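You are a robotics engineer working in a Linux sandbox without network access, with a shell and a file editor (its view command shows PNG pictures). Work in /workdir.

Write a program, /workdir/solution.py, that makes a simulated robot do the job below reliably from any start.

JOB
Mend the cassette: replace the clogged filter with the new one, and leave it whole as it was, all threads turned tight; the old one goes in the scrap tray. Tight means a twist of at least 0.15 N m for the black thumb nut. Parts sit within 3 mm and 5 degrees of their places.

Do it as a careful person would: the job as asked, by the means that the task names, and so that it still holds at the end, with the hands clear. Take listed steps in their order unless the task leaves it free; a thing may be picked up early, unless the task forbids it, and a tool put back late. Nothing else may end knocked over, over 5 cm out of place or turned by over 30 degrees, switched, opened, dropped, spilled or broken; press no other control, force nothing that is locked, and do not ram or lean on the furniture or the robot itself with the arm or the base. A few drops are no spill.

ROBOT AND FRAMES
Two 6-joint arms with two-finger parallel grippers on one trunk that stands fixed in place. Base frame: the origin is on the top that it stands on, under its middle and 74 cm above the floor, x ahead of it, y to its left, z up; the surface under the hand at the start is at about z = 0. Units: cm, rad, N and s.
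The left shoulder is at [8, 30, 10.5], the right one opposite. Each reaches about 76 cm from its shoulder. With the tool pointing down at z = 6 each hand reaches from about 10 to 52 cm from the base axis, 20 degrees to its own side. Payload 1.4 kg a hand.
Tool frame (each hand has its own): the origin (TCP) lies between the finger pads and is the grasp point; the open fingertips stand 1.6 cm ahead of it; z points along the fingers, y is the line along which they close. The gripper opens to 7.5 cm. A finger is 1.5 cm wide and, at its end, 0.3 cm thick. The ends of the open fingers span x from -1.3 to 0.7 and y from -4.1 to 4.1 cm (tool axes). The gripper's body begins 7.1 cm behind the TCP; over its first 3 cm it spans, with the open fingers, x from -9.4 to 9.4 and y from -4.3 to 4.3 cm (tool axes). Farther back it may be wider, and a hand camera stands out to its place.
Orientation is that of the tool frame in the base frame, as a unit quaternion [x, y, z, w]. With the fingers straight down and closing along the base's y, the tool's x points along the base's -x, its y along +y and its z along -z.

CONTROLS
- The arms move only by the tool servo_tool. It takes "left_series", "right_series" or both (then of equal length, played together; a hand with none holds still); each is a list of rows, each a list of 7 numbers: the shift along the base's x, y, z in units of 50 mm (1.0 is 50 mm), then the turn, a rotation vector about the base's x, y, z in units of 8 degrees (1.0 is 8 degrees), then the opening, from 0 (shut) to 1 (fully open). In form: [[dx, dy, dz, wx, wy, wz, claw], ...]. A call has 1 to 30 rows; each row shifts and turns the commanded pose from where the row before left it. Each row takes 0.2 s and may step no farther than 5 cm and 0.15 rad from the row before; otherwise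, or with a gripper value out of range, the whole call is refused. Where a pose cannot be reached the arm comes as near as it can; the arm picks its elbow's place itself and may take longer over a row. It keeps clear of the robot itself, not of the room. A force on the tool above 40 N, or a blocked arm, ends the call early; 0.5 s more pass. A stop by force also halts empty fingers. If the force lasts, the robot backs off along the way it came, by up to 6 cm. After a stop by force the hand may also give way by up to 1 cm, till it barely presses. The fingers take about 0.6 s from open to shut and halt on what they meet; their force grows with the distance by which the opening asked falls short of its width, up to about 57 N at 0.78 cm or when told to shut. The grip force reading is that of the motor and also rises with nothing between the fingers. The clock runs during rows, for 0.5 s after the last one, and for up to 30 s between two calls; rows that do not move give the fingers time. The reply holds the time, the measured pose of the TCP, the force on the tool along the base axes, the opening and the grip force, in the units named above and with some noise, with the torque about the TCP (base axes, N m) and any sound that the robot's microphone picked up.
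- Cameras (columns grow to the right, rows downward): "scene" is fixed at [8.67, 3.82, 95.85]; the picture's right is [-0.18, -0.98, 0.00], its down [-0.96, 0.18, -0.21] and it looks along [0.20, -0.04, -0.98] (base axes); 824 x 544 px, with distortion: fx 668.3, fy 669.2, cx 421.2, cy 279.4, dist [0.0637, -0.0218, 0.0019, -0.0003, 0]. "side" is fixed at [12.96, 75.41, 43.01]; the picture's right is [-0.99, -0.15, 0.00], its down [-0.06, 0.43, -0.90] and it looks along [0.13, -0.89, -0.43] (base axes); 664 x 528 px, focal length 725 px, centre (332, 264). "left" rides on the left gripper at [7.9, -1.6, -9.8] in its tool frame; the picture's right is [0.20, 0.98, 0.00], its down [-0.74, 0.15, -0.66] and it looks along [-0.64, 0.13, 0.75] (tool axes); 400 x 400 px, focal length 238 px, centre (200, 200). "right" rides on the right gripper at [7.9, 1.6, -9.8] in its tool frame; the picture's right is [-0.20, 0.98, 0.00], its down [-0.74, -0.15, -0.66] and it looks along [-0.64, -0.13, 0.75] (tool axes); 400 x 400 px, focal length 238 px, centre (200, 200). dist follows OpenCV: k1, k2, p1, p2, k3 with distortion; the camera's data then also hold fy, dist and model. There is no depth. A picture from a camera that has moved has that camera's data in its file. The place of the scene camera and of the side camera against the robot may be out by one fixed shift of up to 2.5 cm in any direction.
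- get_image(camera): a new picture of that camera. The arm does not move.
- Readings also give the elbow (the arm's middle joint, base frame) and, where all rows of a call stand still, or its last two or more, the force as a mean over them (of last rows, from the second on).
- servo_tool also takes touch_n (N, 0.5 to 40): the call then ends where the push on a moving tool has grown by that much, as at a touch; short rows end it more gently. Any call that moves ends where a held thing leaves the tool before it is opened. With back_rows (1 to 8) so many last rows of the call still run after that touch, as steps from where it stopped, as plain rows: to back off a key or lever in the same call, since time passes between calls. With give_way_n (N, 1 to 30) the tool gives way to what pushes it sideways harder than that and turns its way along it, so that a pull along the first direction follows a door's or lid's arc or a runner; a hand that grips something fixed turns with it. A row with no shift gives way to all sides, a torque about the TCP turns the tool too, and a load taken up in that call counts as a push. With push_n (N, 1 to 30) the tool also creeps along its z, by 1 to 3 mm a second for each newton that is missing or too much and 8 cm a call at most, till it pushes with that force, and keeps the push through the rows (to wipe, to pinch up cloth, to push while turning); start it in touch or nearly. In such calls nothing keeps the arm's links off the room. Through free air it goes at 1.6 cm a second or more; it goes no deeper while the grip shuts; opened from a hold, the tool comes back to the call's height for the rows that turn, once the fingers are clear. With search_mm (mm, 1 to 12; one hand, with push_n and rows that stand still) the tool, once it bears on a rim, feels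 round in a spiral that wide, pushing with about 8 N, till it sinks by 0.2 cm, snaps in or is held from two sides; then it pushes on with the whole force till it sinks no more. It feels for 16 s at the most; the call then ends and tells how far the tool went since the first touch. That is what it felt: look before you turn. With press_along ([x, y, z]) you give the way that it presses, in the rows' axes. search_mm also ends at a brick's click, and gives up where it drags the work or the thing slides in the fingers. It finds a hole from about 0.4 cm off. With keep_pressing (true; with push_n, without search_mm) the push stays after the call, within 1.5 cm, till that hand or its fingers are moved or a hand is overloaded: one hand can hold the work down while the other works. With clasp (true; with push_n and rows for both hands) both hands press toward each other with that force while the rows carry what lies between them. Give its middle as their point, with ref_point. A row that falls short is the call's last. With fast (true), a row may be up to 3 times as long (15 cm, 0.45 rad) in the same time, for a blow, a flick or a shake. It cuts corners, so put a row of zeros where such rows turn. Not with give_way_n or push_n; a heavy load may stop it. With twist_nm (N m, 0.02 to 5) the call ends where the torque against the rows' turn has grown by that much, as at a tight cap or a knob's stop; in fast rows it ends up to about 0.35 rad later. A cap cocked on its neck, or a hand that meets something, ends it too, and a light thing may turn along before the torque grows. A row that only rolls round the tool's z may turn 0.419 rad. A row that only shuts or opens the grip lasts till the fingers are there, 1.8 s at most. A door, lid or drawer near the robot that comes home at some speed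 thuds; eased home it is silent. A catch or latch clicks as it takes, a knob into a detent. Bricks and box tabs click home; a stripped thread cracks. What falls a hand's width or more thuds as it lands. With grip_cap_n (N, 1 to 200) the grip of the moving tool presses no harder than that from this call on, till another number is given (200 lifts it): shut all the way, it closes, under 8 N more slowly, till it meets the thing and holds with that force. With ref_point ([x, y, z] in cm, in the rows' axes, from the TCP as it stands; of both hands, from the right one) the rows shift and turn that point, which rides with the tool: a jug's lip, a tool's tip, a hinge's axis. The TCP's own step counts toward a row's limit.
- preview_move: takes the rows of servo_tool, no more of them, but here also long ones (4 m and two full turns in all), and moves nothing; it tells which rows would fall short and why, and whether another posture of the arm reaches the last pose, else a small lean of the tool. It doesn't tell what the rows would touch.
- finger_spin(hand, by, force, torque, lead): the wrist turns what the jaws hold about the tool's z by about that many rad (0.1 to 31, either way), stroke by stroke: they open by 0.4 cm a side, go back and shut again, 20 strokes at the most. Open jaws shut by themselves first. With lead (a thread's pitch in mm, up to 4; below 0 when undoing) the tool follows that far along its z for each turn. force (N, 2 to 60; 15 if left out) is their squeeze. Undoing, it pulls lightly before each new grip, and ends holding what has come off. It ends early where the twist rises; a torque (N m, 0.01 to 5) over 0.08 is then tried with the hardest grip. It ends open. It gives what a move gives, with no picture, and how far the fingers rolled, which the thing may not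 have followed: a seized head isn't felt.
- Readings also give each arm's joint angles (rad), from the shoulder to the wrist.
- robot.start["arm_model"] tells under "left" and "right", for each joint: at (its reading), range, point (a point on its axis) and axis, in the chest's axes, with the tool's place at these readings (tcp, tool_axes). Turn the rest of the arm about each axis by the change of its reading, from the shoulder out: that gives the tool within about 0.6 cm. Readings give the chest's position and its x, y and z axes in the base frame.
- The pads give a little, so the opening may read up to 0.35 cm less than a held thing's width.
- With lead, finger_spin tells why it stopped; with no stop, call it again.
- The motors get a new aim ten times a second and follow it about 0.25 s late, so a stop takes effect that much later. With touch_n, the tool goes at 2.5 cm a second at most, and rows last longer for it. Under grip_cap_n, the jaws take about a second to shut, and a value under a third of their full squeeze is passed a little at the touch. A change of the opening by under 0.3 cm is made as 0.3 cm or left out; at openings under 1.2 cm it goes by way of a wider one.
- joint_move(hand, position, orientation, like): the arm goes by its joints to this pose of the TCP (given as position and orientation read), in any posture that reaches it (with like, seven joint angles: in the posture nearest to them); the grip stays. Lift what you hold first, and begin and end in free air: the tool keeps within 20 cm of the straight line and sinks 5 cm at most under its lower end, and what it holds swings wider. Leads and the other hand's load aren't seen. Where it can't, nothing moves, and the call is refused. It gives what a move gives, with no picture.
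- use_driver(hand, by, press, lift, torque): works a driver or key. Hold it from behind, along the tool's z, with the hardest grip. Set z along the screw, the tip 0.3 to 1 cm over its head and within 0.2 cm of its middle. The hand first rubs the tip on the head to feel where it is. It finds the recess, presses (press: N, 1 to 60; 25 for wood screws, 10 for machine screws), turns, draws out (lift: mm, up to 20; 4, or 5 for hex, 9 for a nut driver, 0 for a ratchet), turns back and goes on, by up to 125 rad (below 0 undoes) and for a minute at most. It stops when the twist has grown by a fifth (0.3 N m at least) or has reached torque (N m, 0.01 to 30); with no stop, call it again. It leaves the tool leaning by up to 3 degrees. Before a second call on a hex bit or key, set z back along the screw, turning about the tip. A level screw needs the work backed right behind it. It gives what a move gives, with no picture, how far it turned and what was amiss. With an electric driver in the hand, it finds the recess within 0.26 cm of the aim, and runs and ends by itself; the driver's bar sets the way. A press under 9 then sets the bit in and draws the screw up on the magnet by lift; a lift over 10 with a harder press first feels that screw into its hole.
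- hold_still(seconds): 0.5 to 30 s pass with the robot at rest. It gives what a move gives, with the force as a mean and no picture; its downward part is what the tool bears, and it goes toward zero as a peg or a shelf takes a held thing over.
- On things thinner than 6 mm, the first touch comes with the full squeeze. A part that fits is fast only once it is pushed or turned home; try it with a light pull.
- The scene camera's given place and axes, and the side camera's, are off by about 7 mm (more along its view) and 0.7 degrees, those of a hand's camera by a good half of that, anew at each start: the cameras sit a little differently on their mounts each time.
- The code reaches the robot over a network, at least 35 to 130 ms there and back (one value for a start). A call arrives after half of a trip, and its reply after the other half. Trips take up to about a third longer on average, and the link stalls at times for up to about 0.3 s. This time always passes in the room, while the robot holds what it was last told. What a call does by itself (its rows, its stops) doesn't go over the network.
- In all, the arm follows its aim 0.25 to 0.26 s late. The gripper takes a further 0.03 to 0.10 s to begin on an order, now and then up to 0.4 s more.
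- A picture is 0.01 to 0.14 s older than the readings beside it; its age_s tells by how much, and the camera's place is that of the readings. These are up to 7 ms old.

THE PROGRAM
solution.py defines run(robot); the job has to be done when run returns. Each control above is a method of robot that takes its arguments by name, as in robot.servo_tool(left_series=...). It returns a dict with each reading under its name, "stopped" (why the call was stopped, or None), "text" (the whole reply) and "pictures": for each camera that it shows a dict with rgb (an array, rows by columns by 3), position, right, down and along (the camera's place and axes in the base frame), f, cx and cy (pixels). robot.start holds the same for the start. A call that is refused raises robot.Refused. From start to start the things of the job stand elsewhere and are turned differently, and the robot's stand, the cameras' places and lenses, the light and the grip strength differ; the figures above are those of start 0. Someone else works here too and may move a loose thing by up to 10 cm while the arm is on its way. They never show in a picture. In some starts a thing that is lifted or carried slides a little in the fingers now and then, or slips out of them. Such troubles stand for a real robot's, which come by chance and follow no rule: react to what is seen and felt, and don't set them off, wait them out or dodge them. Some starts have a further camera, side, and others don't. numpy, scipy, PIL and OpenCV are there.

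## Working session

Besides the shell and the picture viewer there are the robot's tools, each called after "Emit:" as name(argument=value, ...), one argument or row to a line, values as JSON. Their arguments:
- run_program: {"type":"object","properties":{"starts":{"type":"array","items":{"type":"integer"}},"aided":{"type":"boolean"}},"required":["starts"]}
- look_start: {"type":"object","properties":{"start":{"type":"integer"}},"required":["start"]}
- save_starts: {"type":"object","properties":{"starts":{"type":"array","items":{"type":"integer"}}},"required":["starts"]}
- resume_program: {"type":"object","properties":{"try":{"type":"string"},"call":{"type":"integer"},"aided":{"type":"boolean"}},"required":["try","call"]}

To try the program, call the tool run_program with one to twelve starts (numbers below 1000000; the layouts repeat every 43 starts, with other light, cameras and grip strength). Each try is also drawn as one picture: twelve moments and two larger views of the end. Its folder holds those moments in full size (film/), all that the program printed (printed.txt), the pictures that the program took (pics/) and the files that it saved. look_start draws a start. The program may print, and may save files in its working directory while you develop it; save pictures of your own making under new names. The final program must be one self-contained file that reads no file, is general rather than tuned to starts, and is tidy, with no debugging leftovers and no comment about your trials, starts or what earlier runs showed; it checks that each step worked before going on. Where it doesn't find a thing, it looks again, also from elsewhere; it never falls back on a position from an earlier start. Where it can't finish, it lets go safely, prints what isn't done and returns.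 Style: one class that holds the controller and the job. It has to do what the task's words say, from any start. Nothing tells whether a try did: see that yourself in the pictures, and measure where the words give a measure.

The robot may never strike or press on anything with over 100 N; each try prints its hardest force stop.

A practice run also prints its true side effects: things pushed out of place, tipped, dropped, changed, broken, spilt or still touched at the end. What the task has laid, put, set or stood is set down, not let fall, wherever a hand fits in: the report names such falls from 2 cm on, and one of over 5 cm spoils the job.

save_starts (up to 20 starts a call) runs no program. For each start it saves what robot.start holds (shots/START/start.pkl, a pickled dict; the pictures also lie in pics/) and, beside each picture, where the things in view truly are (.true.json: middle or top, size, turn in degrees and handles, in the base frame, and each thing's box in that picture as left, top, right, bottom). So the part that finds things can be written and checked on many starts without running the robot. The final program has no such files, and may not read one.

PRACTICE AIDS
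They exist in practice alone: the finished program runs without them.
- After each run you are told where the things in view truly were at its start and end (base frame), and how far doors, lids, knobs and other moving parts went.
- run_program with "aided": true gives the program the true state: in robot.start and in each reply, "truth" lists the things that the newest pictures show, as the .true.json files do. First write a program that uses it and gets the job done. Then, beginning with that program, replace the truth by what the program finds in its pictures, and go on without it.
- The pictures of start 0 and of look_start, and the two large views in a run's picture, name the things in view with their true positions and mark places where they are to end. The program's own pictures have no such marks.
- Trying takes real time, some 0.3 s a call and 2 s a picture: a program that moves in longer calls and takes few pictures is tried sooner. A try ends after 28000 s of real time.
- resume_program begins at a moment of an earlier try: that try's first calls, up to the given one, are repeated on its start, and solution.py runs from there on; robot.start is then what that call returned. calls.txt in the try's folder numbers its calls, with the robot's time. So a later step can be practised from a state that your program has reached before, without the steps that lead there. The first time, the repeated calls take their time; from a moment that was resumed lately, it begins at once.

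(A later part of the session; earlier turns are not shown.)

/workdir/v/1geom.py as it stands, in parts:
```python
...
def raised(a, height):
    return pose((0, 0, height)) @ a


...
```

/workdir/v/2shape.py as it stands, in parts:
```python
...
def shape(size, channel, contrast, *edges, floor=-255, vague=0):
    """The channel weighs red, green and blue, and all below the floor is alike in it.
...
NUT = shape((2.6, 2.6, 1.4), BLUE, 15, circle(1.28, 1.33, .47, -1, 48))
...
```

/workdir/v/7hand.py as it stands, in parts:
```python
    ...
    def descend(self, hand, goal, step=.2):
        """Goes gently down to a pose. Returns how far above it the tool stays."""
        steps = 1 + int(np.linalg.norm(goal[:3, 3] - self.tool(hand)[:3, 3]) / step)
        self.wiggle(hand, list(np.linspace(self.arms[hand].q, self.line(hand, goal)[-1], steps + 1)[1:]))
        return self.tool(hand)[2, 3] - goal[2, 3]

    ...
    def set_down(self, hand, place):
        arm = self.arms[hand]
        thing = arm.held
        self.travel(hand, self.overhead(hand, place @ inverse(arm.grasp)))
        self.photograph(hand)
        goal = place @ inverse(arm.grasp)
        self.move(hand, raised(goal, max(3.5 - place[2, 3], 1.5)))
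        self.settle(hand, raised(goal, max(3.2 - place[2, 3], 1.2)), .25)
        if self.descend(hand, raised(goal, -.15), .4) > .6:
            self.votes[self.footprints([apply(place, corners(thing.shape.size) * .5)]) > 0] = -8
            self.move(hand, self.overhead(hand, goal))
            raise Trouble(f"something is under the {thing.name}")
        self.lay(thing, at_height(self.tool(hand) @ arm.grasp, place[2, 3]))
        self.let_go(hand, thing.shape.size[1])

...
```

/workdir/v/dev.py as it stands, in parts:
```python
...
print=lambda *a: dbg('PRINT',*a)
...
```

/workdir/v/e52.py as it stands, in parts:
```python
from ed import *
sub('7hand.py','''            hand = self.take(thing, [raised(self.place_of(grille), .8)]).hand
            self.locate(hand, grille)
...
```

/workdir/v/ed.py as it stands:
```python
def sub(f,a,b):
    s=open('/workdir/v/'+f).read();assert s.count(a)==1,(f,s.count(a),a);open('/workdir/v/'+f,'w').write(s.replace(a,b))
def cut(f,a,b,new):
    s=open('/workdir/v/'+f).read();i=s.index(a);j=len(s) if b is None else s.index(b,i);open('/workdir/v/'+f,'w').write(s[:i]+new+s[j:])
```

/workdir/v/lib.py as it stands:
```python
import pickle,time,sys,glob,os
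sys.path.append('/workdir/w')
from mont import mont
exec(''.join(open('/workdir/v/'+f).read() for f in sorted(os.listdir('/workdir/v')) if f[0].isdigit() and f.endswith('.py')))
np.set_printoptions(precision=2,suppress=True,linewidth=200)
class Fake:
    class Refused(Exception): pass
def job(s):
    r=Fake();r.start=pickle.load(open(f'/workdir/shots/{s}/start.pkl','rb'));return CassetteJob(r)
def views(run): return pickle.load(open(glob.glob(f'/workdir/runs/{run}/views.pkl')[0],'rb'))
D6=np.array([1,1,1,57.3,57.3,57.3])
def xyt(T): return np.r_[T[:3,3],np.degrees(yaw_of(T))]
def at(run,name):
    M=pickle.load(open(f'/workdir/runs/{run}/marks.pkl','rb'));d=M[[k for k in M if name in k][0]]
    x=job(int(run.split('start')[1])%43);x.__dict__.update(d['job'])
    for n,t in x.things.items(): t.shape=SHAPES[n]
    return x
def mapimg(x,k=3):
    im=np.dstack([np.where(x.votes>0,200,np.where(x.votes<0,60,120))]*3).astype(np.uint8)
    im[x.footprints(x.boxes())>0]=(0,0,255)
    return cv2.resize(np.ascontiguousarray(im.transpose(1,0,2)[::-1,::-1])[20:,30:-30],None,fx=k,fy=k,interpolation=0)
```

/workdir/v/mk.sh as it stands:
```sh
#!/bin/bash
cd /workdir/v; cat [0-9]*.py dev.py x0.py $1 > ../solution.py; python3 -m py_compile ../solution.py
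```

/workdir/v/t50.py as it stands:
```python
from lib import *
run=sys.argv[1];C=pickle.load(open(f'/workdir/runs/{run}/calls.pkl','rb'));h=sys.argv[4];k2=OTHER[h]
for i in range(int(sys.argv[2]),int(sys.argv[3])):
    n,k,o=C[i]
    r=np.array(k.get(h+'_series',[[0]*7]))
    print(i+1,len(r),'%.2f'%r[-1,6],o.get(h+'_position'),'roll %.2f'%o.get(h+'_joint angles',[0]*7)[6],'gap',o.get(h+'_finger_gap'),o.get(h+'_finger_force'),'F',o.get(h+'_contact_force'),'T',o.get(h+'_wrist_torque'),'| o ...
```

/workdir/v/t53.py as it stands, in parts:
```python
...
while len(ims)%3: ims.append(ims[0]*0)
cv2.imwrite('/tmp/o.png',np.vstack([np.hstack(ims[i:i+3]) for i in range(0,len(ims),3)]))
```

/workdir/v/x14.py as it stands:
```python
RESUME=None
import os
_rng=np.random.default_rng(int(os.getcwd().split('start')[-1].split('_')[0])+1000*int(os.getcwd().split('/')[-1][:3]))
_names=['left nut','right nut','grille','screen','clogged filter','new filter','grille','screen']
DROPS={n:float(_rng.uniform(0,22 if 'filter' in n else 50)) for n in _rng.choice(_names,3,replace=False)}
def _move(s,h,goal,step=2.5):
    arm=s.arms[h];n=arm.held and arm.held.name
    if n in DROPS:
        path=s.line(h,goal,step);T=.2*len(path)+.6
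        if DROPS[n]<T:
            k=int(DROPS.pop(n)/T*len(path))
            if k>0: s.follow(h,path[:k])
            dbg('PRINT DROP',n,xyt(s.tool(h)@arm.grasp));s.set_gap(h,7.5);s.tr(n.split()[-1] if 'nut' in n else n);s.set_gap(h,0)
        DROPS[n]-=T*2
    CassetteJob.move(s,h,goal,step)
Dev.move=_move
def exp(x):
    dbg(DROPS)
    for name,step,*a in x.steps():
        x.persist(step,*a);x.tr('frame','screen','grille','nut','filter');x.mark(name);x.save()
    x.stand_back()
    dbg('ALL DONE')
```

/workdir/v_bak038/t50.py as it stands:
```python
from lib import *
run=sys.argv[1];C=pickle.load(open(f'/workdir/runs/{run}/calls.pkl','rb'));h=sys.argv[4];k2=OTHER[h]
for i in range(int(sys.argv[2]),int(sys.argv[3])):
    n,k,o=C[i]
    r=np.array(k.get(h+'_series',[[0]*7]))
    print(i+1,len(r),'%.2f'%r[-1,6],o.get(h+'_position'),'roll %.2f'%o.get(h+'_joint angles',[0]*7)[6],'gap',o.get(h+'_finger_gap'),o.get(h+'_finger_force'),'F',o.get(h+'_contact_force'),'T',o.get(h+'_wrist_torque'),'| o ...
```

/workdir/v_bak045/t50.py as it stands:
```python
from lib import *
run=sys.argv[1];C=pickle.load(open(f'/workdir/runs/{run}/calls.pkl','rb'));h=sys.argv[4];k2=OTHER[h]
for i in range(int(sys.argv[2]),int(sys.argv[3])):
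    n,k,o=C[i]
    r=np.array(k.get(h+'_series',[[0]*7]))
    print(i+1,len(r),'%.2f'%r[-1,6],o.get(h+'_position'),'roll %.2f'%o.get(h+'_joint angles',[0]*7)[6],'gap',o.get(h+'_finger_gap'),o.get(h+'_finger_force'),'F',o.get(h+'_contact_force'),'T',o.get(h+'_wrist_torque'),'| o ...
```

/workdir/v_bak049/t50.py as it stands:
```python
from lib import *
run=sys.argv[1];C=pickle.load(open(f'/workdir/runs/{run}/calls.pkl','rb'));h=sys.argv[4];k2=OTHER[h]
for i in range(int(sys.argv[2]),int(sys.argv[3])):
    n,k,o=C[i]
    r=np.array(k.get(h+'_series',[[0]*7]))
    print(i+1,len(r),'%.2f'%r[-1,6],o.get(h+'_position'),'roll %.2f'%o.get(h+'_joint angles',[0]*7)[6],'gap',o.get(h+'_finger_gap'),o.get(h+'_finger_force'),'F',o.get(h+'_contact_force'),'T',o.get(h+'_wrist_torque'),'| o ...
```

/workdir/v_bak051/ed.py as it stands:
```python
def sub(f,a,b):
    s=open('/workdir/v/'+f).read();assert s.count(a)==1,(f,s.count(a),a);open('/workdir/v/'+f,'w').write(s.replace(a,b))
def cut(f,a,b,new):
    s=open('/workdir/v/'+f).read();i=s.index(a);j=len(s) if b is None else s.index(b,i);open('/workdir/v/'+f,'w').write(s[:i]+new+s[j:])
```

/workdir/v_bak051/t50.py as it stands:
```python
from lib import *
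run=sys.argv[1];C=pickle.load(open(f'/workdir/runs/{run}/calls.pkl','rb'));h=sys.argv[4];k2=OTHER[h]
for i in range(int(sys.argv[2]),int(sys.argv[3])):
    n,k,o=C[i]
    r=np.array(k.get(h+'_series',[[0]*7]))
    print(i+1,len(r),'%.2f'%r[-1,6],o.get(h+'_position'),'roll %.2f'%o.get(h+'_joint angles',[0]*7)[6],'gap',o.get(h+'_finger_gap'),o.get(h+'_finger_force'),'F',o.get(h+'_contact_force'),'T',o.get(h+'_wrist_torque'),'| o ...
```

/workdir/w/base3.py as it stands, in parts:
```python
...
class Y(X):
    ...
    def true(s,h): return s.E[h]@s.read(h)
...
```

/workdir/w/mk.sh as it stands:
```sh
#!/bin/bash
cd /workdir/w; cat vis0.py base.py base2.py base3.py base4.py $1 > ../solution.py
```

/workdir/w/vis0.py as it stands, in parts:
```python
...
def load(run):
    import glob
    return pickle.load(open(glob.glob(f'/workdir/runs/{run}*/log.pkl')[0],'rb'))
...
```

```bash
cd /workdir/runs; grep -n -B14 -A3 "under the left nut" 052_start117/dbg.txt | cut -c1-200 | head -70; grep -n -B22 -A22 "did not get its grip" 052_start126/dbg.txt | cut -c1-170
```

```text
77- stroke_range left -> [-2.1   2.08]
78- settle left [  23.45   12.55    6.77 -161.52] 0.10 -> 0.09
79-    grasp 40 [-0.05 -0.01 -0.    0.01  0.   -0.  ]
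80- came_along left 1.34 -> False
81-park left nut .. @ 173 354.80
82- parking_place grille -> [  38.    17.     0.  -106.7]
83- parking_place grille -> [ 16.    4.    0.  -70.7]
84- parking_place left nut .. .. 1.20 .. -> [33.  29.   0.  18.5]
85- take left nut .. .. @ 173 354.80
86-   grasp 41 [-0.04 -0.01 -0.    0.01  0.01 -0.  ]
87- set_down left [33.  29.   0.  18.5] @ 177 364.30
88-    grasp 42 [ 0.   -0.   -0.   -0.01  0.01 -0.  ]
89-  settle left [  33.07   29.04    5.05 -161.5 ] 0.25 -> 0.06
90-  descend left [  33.07   29.04    1.7  -161.5 ] 0.40 -> 0.64
91:PRINT Trying again: something is under the left nut.
92-park left nut .. @ 183 375.10
93- parking_place grille -> [  38.    17.     0.  -106.7]
94- parking_place grille -> [ 16.    4.    0.  -70.7]
95- parking_place left nut .. .. 1.20 .. -> [20.   19.    0.   18.59]
96- take left nut .. .. @ 183 375.10
97-   grasp 43 [-0.25 -0.04 -0.    0.06  0.04  0.  ]
98- set_down left [20.   19.    0.   18.59] @ 185 377.80
99-    grasp 44 [-0.   -0.02 -0.    0.01  0.03 -0.  ]
100-  settle left [  20.29   19.18    5.06 -161.41] 0.25 -> 0.13
101-  descend left [  20.29   19.18    1.71 -161.41] 0.40 -> 0.64
102:PRINT Trying again: something is under the left nut.
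103-park left nut .. @ 191 388.60
104- parking_place grille -> [  38.    17.     0.  -106.7]
105- parking_place grille -> [ 16.    4.    0.  -70.7]
181-   locate right tray 1 @ 353 734.10
182-    recognise view tray -> None
183-    recognise view tray -> None
184-       learn 63 shown 0.85 share 0.96 u 2 [-0.13  0.   -0.01 -0.8   0.64 -0.34]
185-    recognise view tray -> 0.03
186-  find clogged filter @ 359 748.10
187-   locate right clogged filter 2 @ 359 748.10
188-       learn 64 shown 1.00 share 1.00 u 0 [ 0.03 -0.05  0.13  0.26  0.13  0.06]
189-    recognise view clogged filter -> 0.17
190-       learn 65 shown 1.00 share 1.00 u 9 [-0.02 -0.01 -0.11 -1.2  -0.01  0.04]
191-    recognise view clogged filter -> 0.19
192- in_tray clogged filter -> True
193-    truth [('casse', 28.5, -3.0, 2.8, -70.0, 0), ('dust ', 38.1, 19.3, 0.4, -82.0, 0), ('grill', 19.6, -4.2, 0.4, -70.0, 0), ('black', 27.1, 27.1, 0.7, -129.0, 0), ('
194-MARK put the clogged filter in the scrap tray call 363 t 757.30 cpu 24.49 09:44:29
195-build_in new filter @ 363 757.30
196- take new filter .. @ 363 757.30
197-     learn 66 shown 0.93 share 1.00 u 1 [ 0.09  0.06  0.03  0.05  0.01 -0.16]
198-  recognise view new filter -> 0.10
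199-  grasp left [ 23.47  16.84   2.   160.4 ] 5 20 @ 367 765.50
200-   settle left [ 23.47  16.84   3.5  160.4 ] 0.20 -> 0.06
201-   descend left [ 23.47  16.84   2.   160.4 ] 0.40 -> -0.02
202-   settle left [ 23.47  16.84   2.   160.4 ] 0.15 -> 0.02
203:PRINT Trying again: the left hand did not get its grip.
204-build_in new filter @ 377 786.10
205- take new filter .. @ 377 786.10
206-     learn 67 shown 0.69 share 1.00 u 0 [-0.    0.    0.02  0.08 -0.05 -0.  ]
207-  recognise view new filter -> 7.20
208-PRINT Trying again: the new filter was not where it had been.
209-build_in new filter @ 380 788.40
210- take new filter .. @ 380 788.40
211-     learn 68 shown 0.88 share 1.00 u 2 [-0.08 -0.    0.01  0.04 -0.07 -0.08]
212-  recognise view new filter -> 0.10
213-  grasp left [ 21.81  23.84   2.   160.85] 5 20 @ 383 791.60
214-   settle left [ 21.81  23.84   3.5  160.85] 0.20 -> 0.13
215-   descend left [ 21.81  23.84   2.   160.85] 0.40 -> 0.10
216-   settle left [ 21.81  23.84   2.   160.85] 0.15 -> 0.08
217-    grasp 69 [-0.05  0.02 -0.14  0.09  0.57 -0.01]
218- locate left frame 2 @ 392 807.00
219-    grasp 70 [-0.   -0.01  0.02 -0.14 -0.04 -0.04]
220-     learn 70 shown 0.69 share 0.95 u 5 [-0.15 -0.13 -0.15  0.11  0.21  0.01]
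221-  recognise view frame -> 0.14
222-    grasp 71 [ 0.   -0.   -0.01  0.22  0.03 -0.05]
223-     learn 71 shown 0.70 share 0.97 u 5 [-0.03  0.01 -0.11 -0.21  0.11 -0.01]
224-  recognise view frame -> 0.02
225- guide_home left [ 27.96  -3.02   1.1  -71.15] 1.60 @ 398 820.70
```

```bash
cd /workdir/runs; sed -n 103,135p 052_start117/dbg.txt | cut -c1-200; grep -h -A3 "set_down.*nut\|set_down" 052*/dbg.txt | grep descend | awk '{print $NF}' | sort -n | tail -12 | tr '\n' ' '; cd ../v; python3 t50.py 052_start117 177 192 left | cut -c1-200
```

```text
park left nut .. @ 191 388.60
 parking_place grille -> [  38.    17.     0.  -106.7]
 parking_place grille -> [ 16.    4.    0.  -70.7]
 parking_place left nut .. .. 1.20 .. -> [19.   42.    0.   18.38]
 take left nut .. .. @ 191 388.60
   grasp 45 [-0.1  -0.01 -0.    0.02  0.03 -0.  ]
 set_down left [19.   42.    0.   18.38] @ 193 392.70
    grasp 46 [ 0.01 -0.01 -0.    0.01  0.02 -0.  ]
  settle left [  19.37   42.23    5.07 -161.62] 0.25 -> 0.12
  descend left [  19.37   42.23    1.72 -161.62] 0.40 -> 0.66
   !! 199 404.20 {'stopped': 'stopped in row 5 (left hand): the held thing left the tool; the commanded pose is now the measured one'}
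PRINT Trying again: the left nut slipped out of the left hand.
find left nut @ 203 409.60
 locate left left nut 2 @ 203 409.60
     learn 47 shown 1.00 share 1.00 u 0 [ 0.48  0.15 -0.12  0.    0.   -0.  ]
  recognise view left nut -> 0.52
     learn 48 shown 1.00 share 1.00 u 2 [-0.17 -0.01  0.25 -0.06  0.03 -3.55]
  recognise view left nut -> 0.29
park left nut .. @ 207 415.00
 parking_place grille -> [  38.    17.     0.  -106.7]
 parking_place grille -> [ 16.    4.    0.  -70.7]
 parking_place left nut .. .. 1.20 .. -> [17.   49.    0.   15.01]
 take left nut .. .. @ 207 415.00
     learn 49 shown 1.00 share 1.00 u 4 [ 0.02 -0.07 -0.15  0.    0.01  2.29]
  recognise view left nut -> 0.15
  grasp left [  19.39   42.41    1.56 -162.42] 2.60 20 @ 210 419.90
   settle left [  19.39   42.41    3.06 -162.42] 0.20 -> 0.19
   descend left [  19.39   42.41    1.86 -162.42] 0.40 -> -0.03
   settle left [  19.39   42.41    1.86 -162.42] 0.15 -> 0.03
   descend left [  19.39   42.41    1.3  -162.42] -> 0.14
    grasp 50 [ 0.03  0.01  0.   -0.01  0.    0.  ]
   grasp 51 [-0.    0.   -0.   -0.01  0.01  0.  ]
 set_down left [17.   49.    0.   15.01] @ 222 441.40
0.23 0.23 0.24 0.25 0.27 0.28 0.29 0.31 0.42 0.64 0.64 0.66 178 4 0.00 [32.51, 29.14, 9.03] roll 0.33 gap 2.35 17.2 F [7.7, 0.9, 2.2] T [-0.01, 0.08, -0.06] | other [25.18, -37.92, 12.02] 7.48 [-2.2, 2.0, -2.6] 
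179 1 0.00 None roll 0.00 gap None None F None T None | other None None None 
180 4 0.00 [32.43, 29.17, 5.63] roll 0.33 gap 2.35 16.4 F [1.0, 0.5, 1.7] T [0.02, 0.09, -0.02] | other [25.19, -37.93, 12.03] 7.48 [-2.6, 1.0, -2.9] 
181 8 0.00 [32.36, 29.12, 5.25] roll 0.33 gap 2.35 16.5 F [-1.5, -0.9, -1.7] T [0.04, -0.05, 0.02] | other [25.2, -37.93, 12.04] 7.48 [-1.8, 2.8, -0.8] 
182 16 0.00 [32.51, 29.2, 2.58] roll 0.33 gap 2.35 16.3 F [1.1, 0.5, 2.8] T [0.03, -0.04, -0.04] | other [25.19, -37.93, 12.07] 7.48 [-1.4, 0.7, -0.9] 
183 5 0.00 [32.38, 29.1, 8.89] roll 0.33 gap 2.35 16.2 F [-1.8, 0.4, -3.9] T [-0.02, -0.09, -0.04] | other [25.2, -37.94, 12.08] 7.48 [-1.5, 1.0, -2.3] 
184 9 0.00 [22.35, 20.19, 9.18] roll 0.72 gap 2.35 15.9 F [4.8, 0.3, 1.6] T [-0.03, -0.08, -0.04] | other [25.21, -37.94, 12.09] 7.48 [-1.6, 1.5, -1.1] 
185 1 0.00 None roll 0.00 gap None None F None T None | other None None None 
186 4 0.00 [19.8, 19.52, 9.13] roll 0.79 gap 2.35 16.4 F [2.3, 0.7, 0.9] T [0.01, -0.09, -0.07] | other [25.21, -37.95, 12.09] 7.48 [-1.9, 1.6, -1.5] 
187 1 0.00 None roll 0.00 gap None None F None T None | other None None None 
188 4 0.00 [19.6, 19.59, 5.64] roll 0.80 gap 2.35 16.2 F [3.4, 0.7, 3.1] T [0.02, 0.11, -0.06] | other [25.22, -37.96, 12.09] 7.48 [-1.7, 1.6, -0.5] 
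189 8 0.00 [19.63, 19.61, 5.35] roll 0.80 gap 2.35 16.2 F [0.0, 0.3, -0.9] T [-0.05, -0.02, -0.02] | other [25.22, -37.96, 12.1] 7.48 [-1.1, 1.6, -0.9] 
190 16 0.00 [19.56, 19.56, 2.66] roll 0.79 gap 2.35 16.5 F [2.3, -0.3, 7.6] T [0.19, -0.04, -0.06] | other [25.23, -37.97, 12.11] 7.48 [-1.9, 0.6, -1.3] 
191 5 0.00 [19.62, 19.49, 9.11] roll 0.79 gap 2.35 15.6 F [-0.6, 1.4, -3.9] T [-0.06, -0.05, 0.0] | other [25.23, -37.97, 12.11] 7.48 [-1.3, 1.7, -1.2] 
192 16 0.00 [21.38, 42.15, 9.22] roll -0.26 gap 2.35 15.8 F [-4.1, -3.5, -2.0] T [-0.08, -0.05, 0.09] | other [25.24, -37.98, 12.12] 7.48 [-1.6, 0.9, -1.8] 
```

```bash
cd /workdir; ls; ls runs/052_start122/pics | head -5; ls *.png v/*.png 2>/dev/null | head -40; grep -l "filter cassette leaflet" shots/*/pics/*.true.json 2>/dev/null | head
```

```text
__pycache__
pics
runs
shots
solution.py
start0
v
v_bak029
v_bak033
v_bak037
v_bak038
v_bak045
v_bak049
v_bak051
w
000_left.json
000_left.png
000_right.json
000_right.png
000_scene.json
v/a.png
v/b.png
v/m0.png
shots/0/pics/000_left.true.json
shots/0/pics/000_right.true.json
shots/0/pics/000_scene.true.json
shots/0/pics/000_side.true.json
shots/10/pics/000_left.true.json
shots/10/pics/000_right.true.json
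shots/10/pics/000_scene.true.json
shots/10/pics/000_side.true.json
shots/12/pics/000_left.true.json
shots/12/pics/000_right.true.json
```

View /workdir/runs/052_start122/film.png

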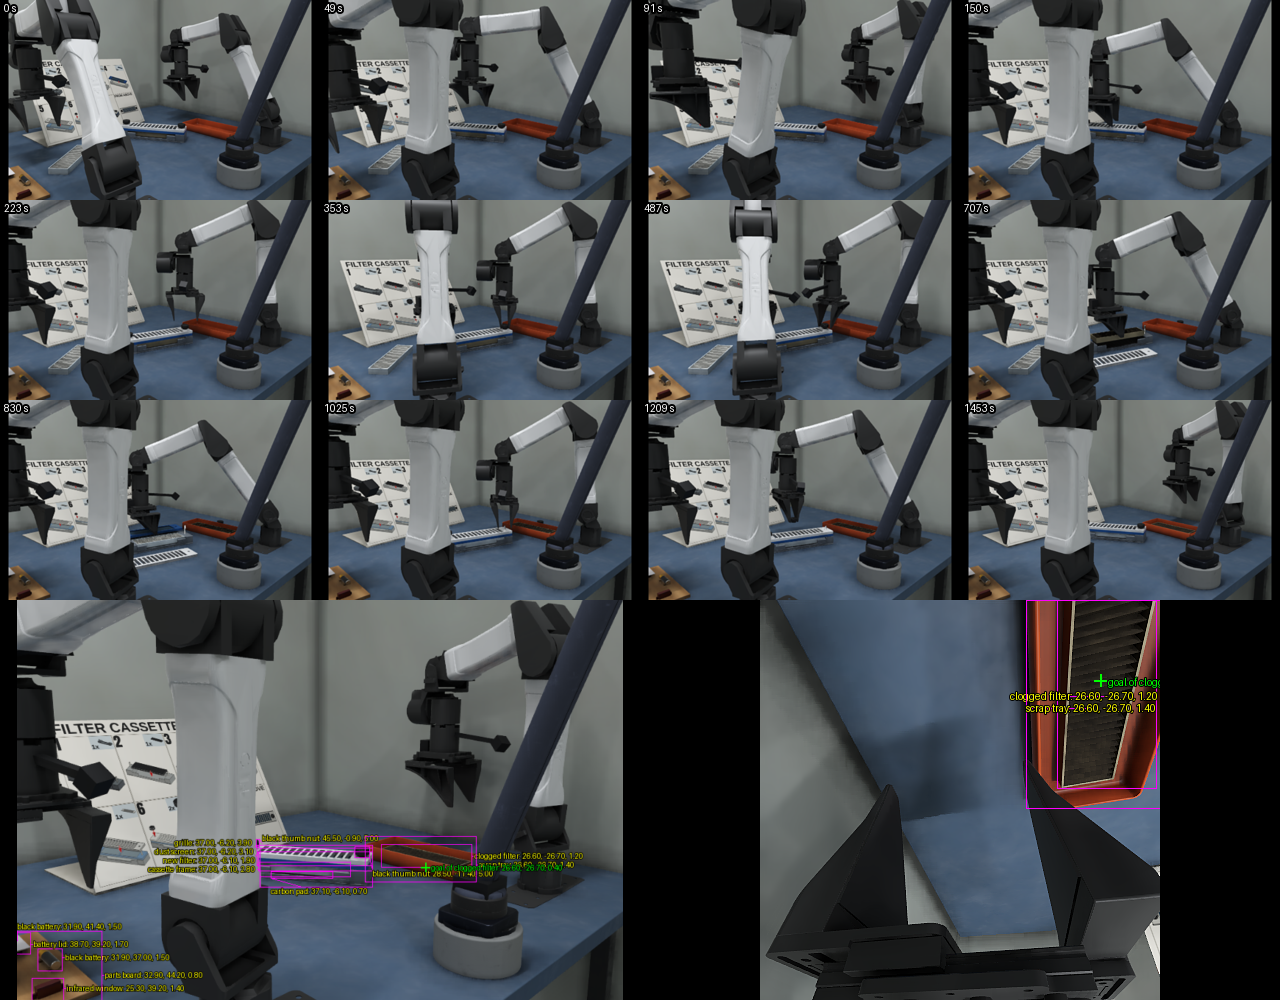

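```bash
cd /workdir; python3 - <<'EOF'
import glob,json,cv2,numpy as np
best=[]
for f in glob.glob('shots/*/pics/*.true.json'):
    d=json.load(open(f))
    L=d if isinstance(d,list) else d.get('things',d.get('truth',[]))
    for t in L:
        if t.get('name')=='filter cassette leaflet' and 'box' in t:
            b=t['box'];best.append(((b[2]-b[0])*(b[3]-b[1]),f,b))
best.sort(reverse=True)
print(best[:4])
ims=[]
for a,f,b in [x for x in best if 'side' in x[1]][:2]+[x for x in best if 'scene' in x[1]][:1]:
    im=cv2.imread(f.replace('.true.json','.png'));b=np.clip(np.array(b),0,None).astype(int);c=im[b[1]:b[3],b[0]:b[2]]
    ims.append(cv2.resize(c,None,fx=520/c.shape[0],fy=520/c.shape[0],interpolation=cv2.INTER_CUBIC))
cv2.imwrite('/tmp/o.png',np.hstack(ims))
EOF
```

```text
[(113082, 'shots/45/pics/000_scene.true.json', [-10, -5, 391, 277]), (104880, 'shots/16/pics/000_scene.true.json', [47, -5, 415, 280]), (104176, 'shots/21/pics/000_scene.true.json', [433, -5, 816, 267]), (102752, 'shots/5/pics/000_scene.true.json', [451, -5, 789, 299])]
```

View /tmp/o.png

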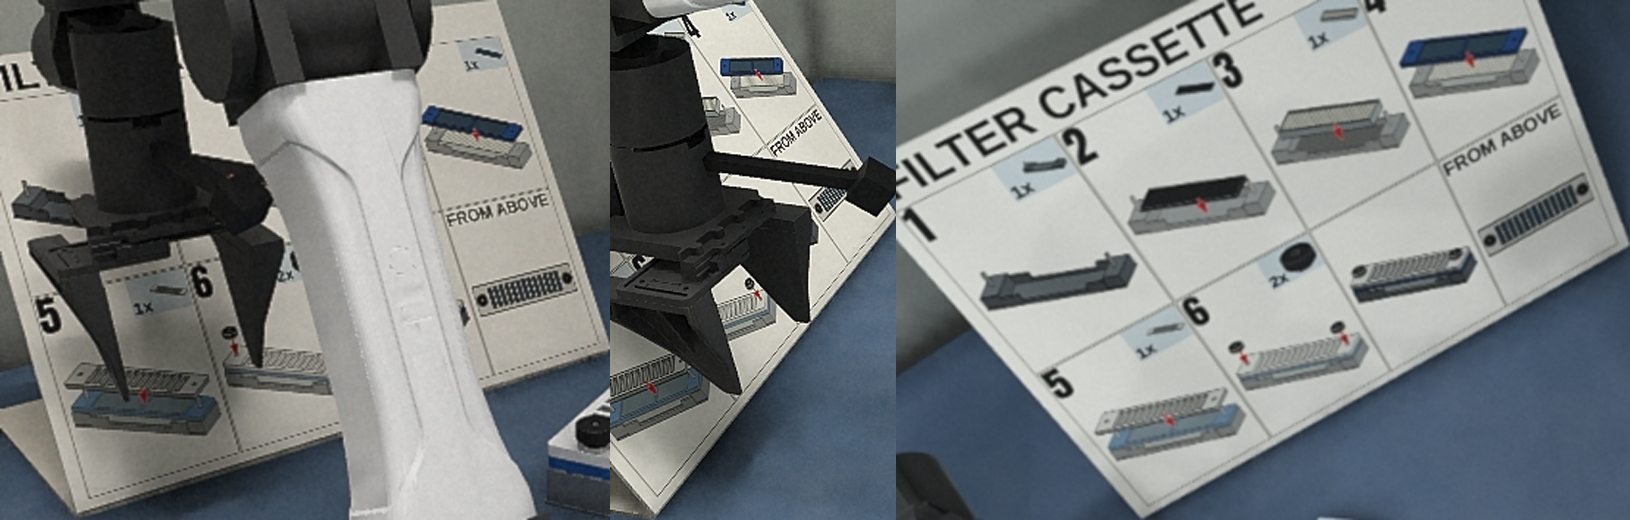

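```bash
cd /workdir/v; python3 - <<'EOF'
from ed import *
sub('7hand.py','''        if self.descend(hand, raised(goal, -.15), .4) > .6:''','''        if self.descend(hand, raised(goal, -.15), .4) > (1.1 if thing.shape is NUT else .6):  # a nut may have slid unseen''')
EOF
./mk.sh x14.py; cat [0-9]*.py | awk 'length>120' | wc -l;  cat [0-9]*.py | awk 'length>130' | wc -l; cat [0-9]*.py | wc; python3 -m pyflakes --version; python3 -m pycodestyle --version
```

```text
39
4
   1671   10954   91527
python3.13: No module named pyflakes
python3.13: No module named pycodestyle
```

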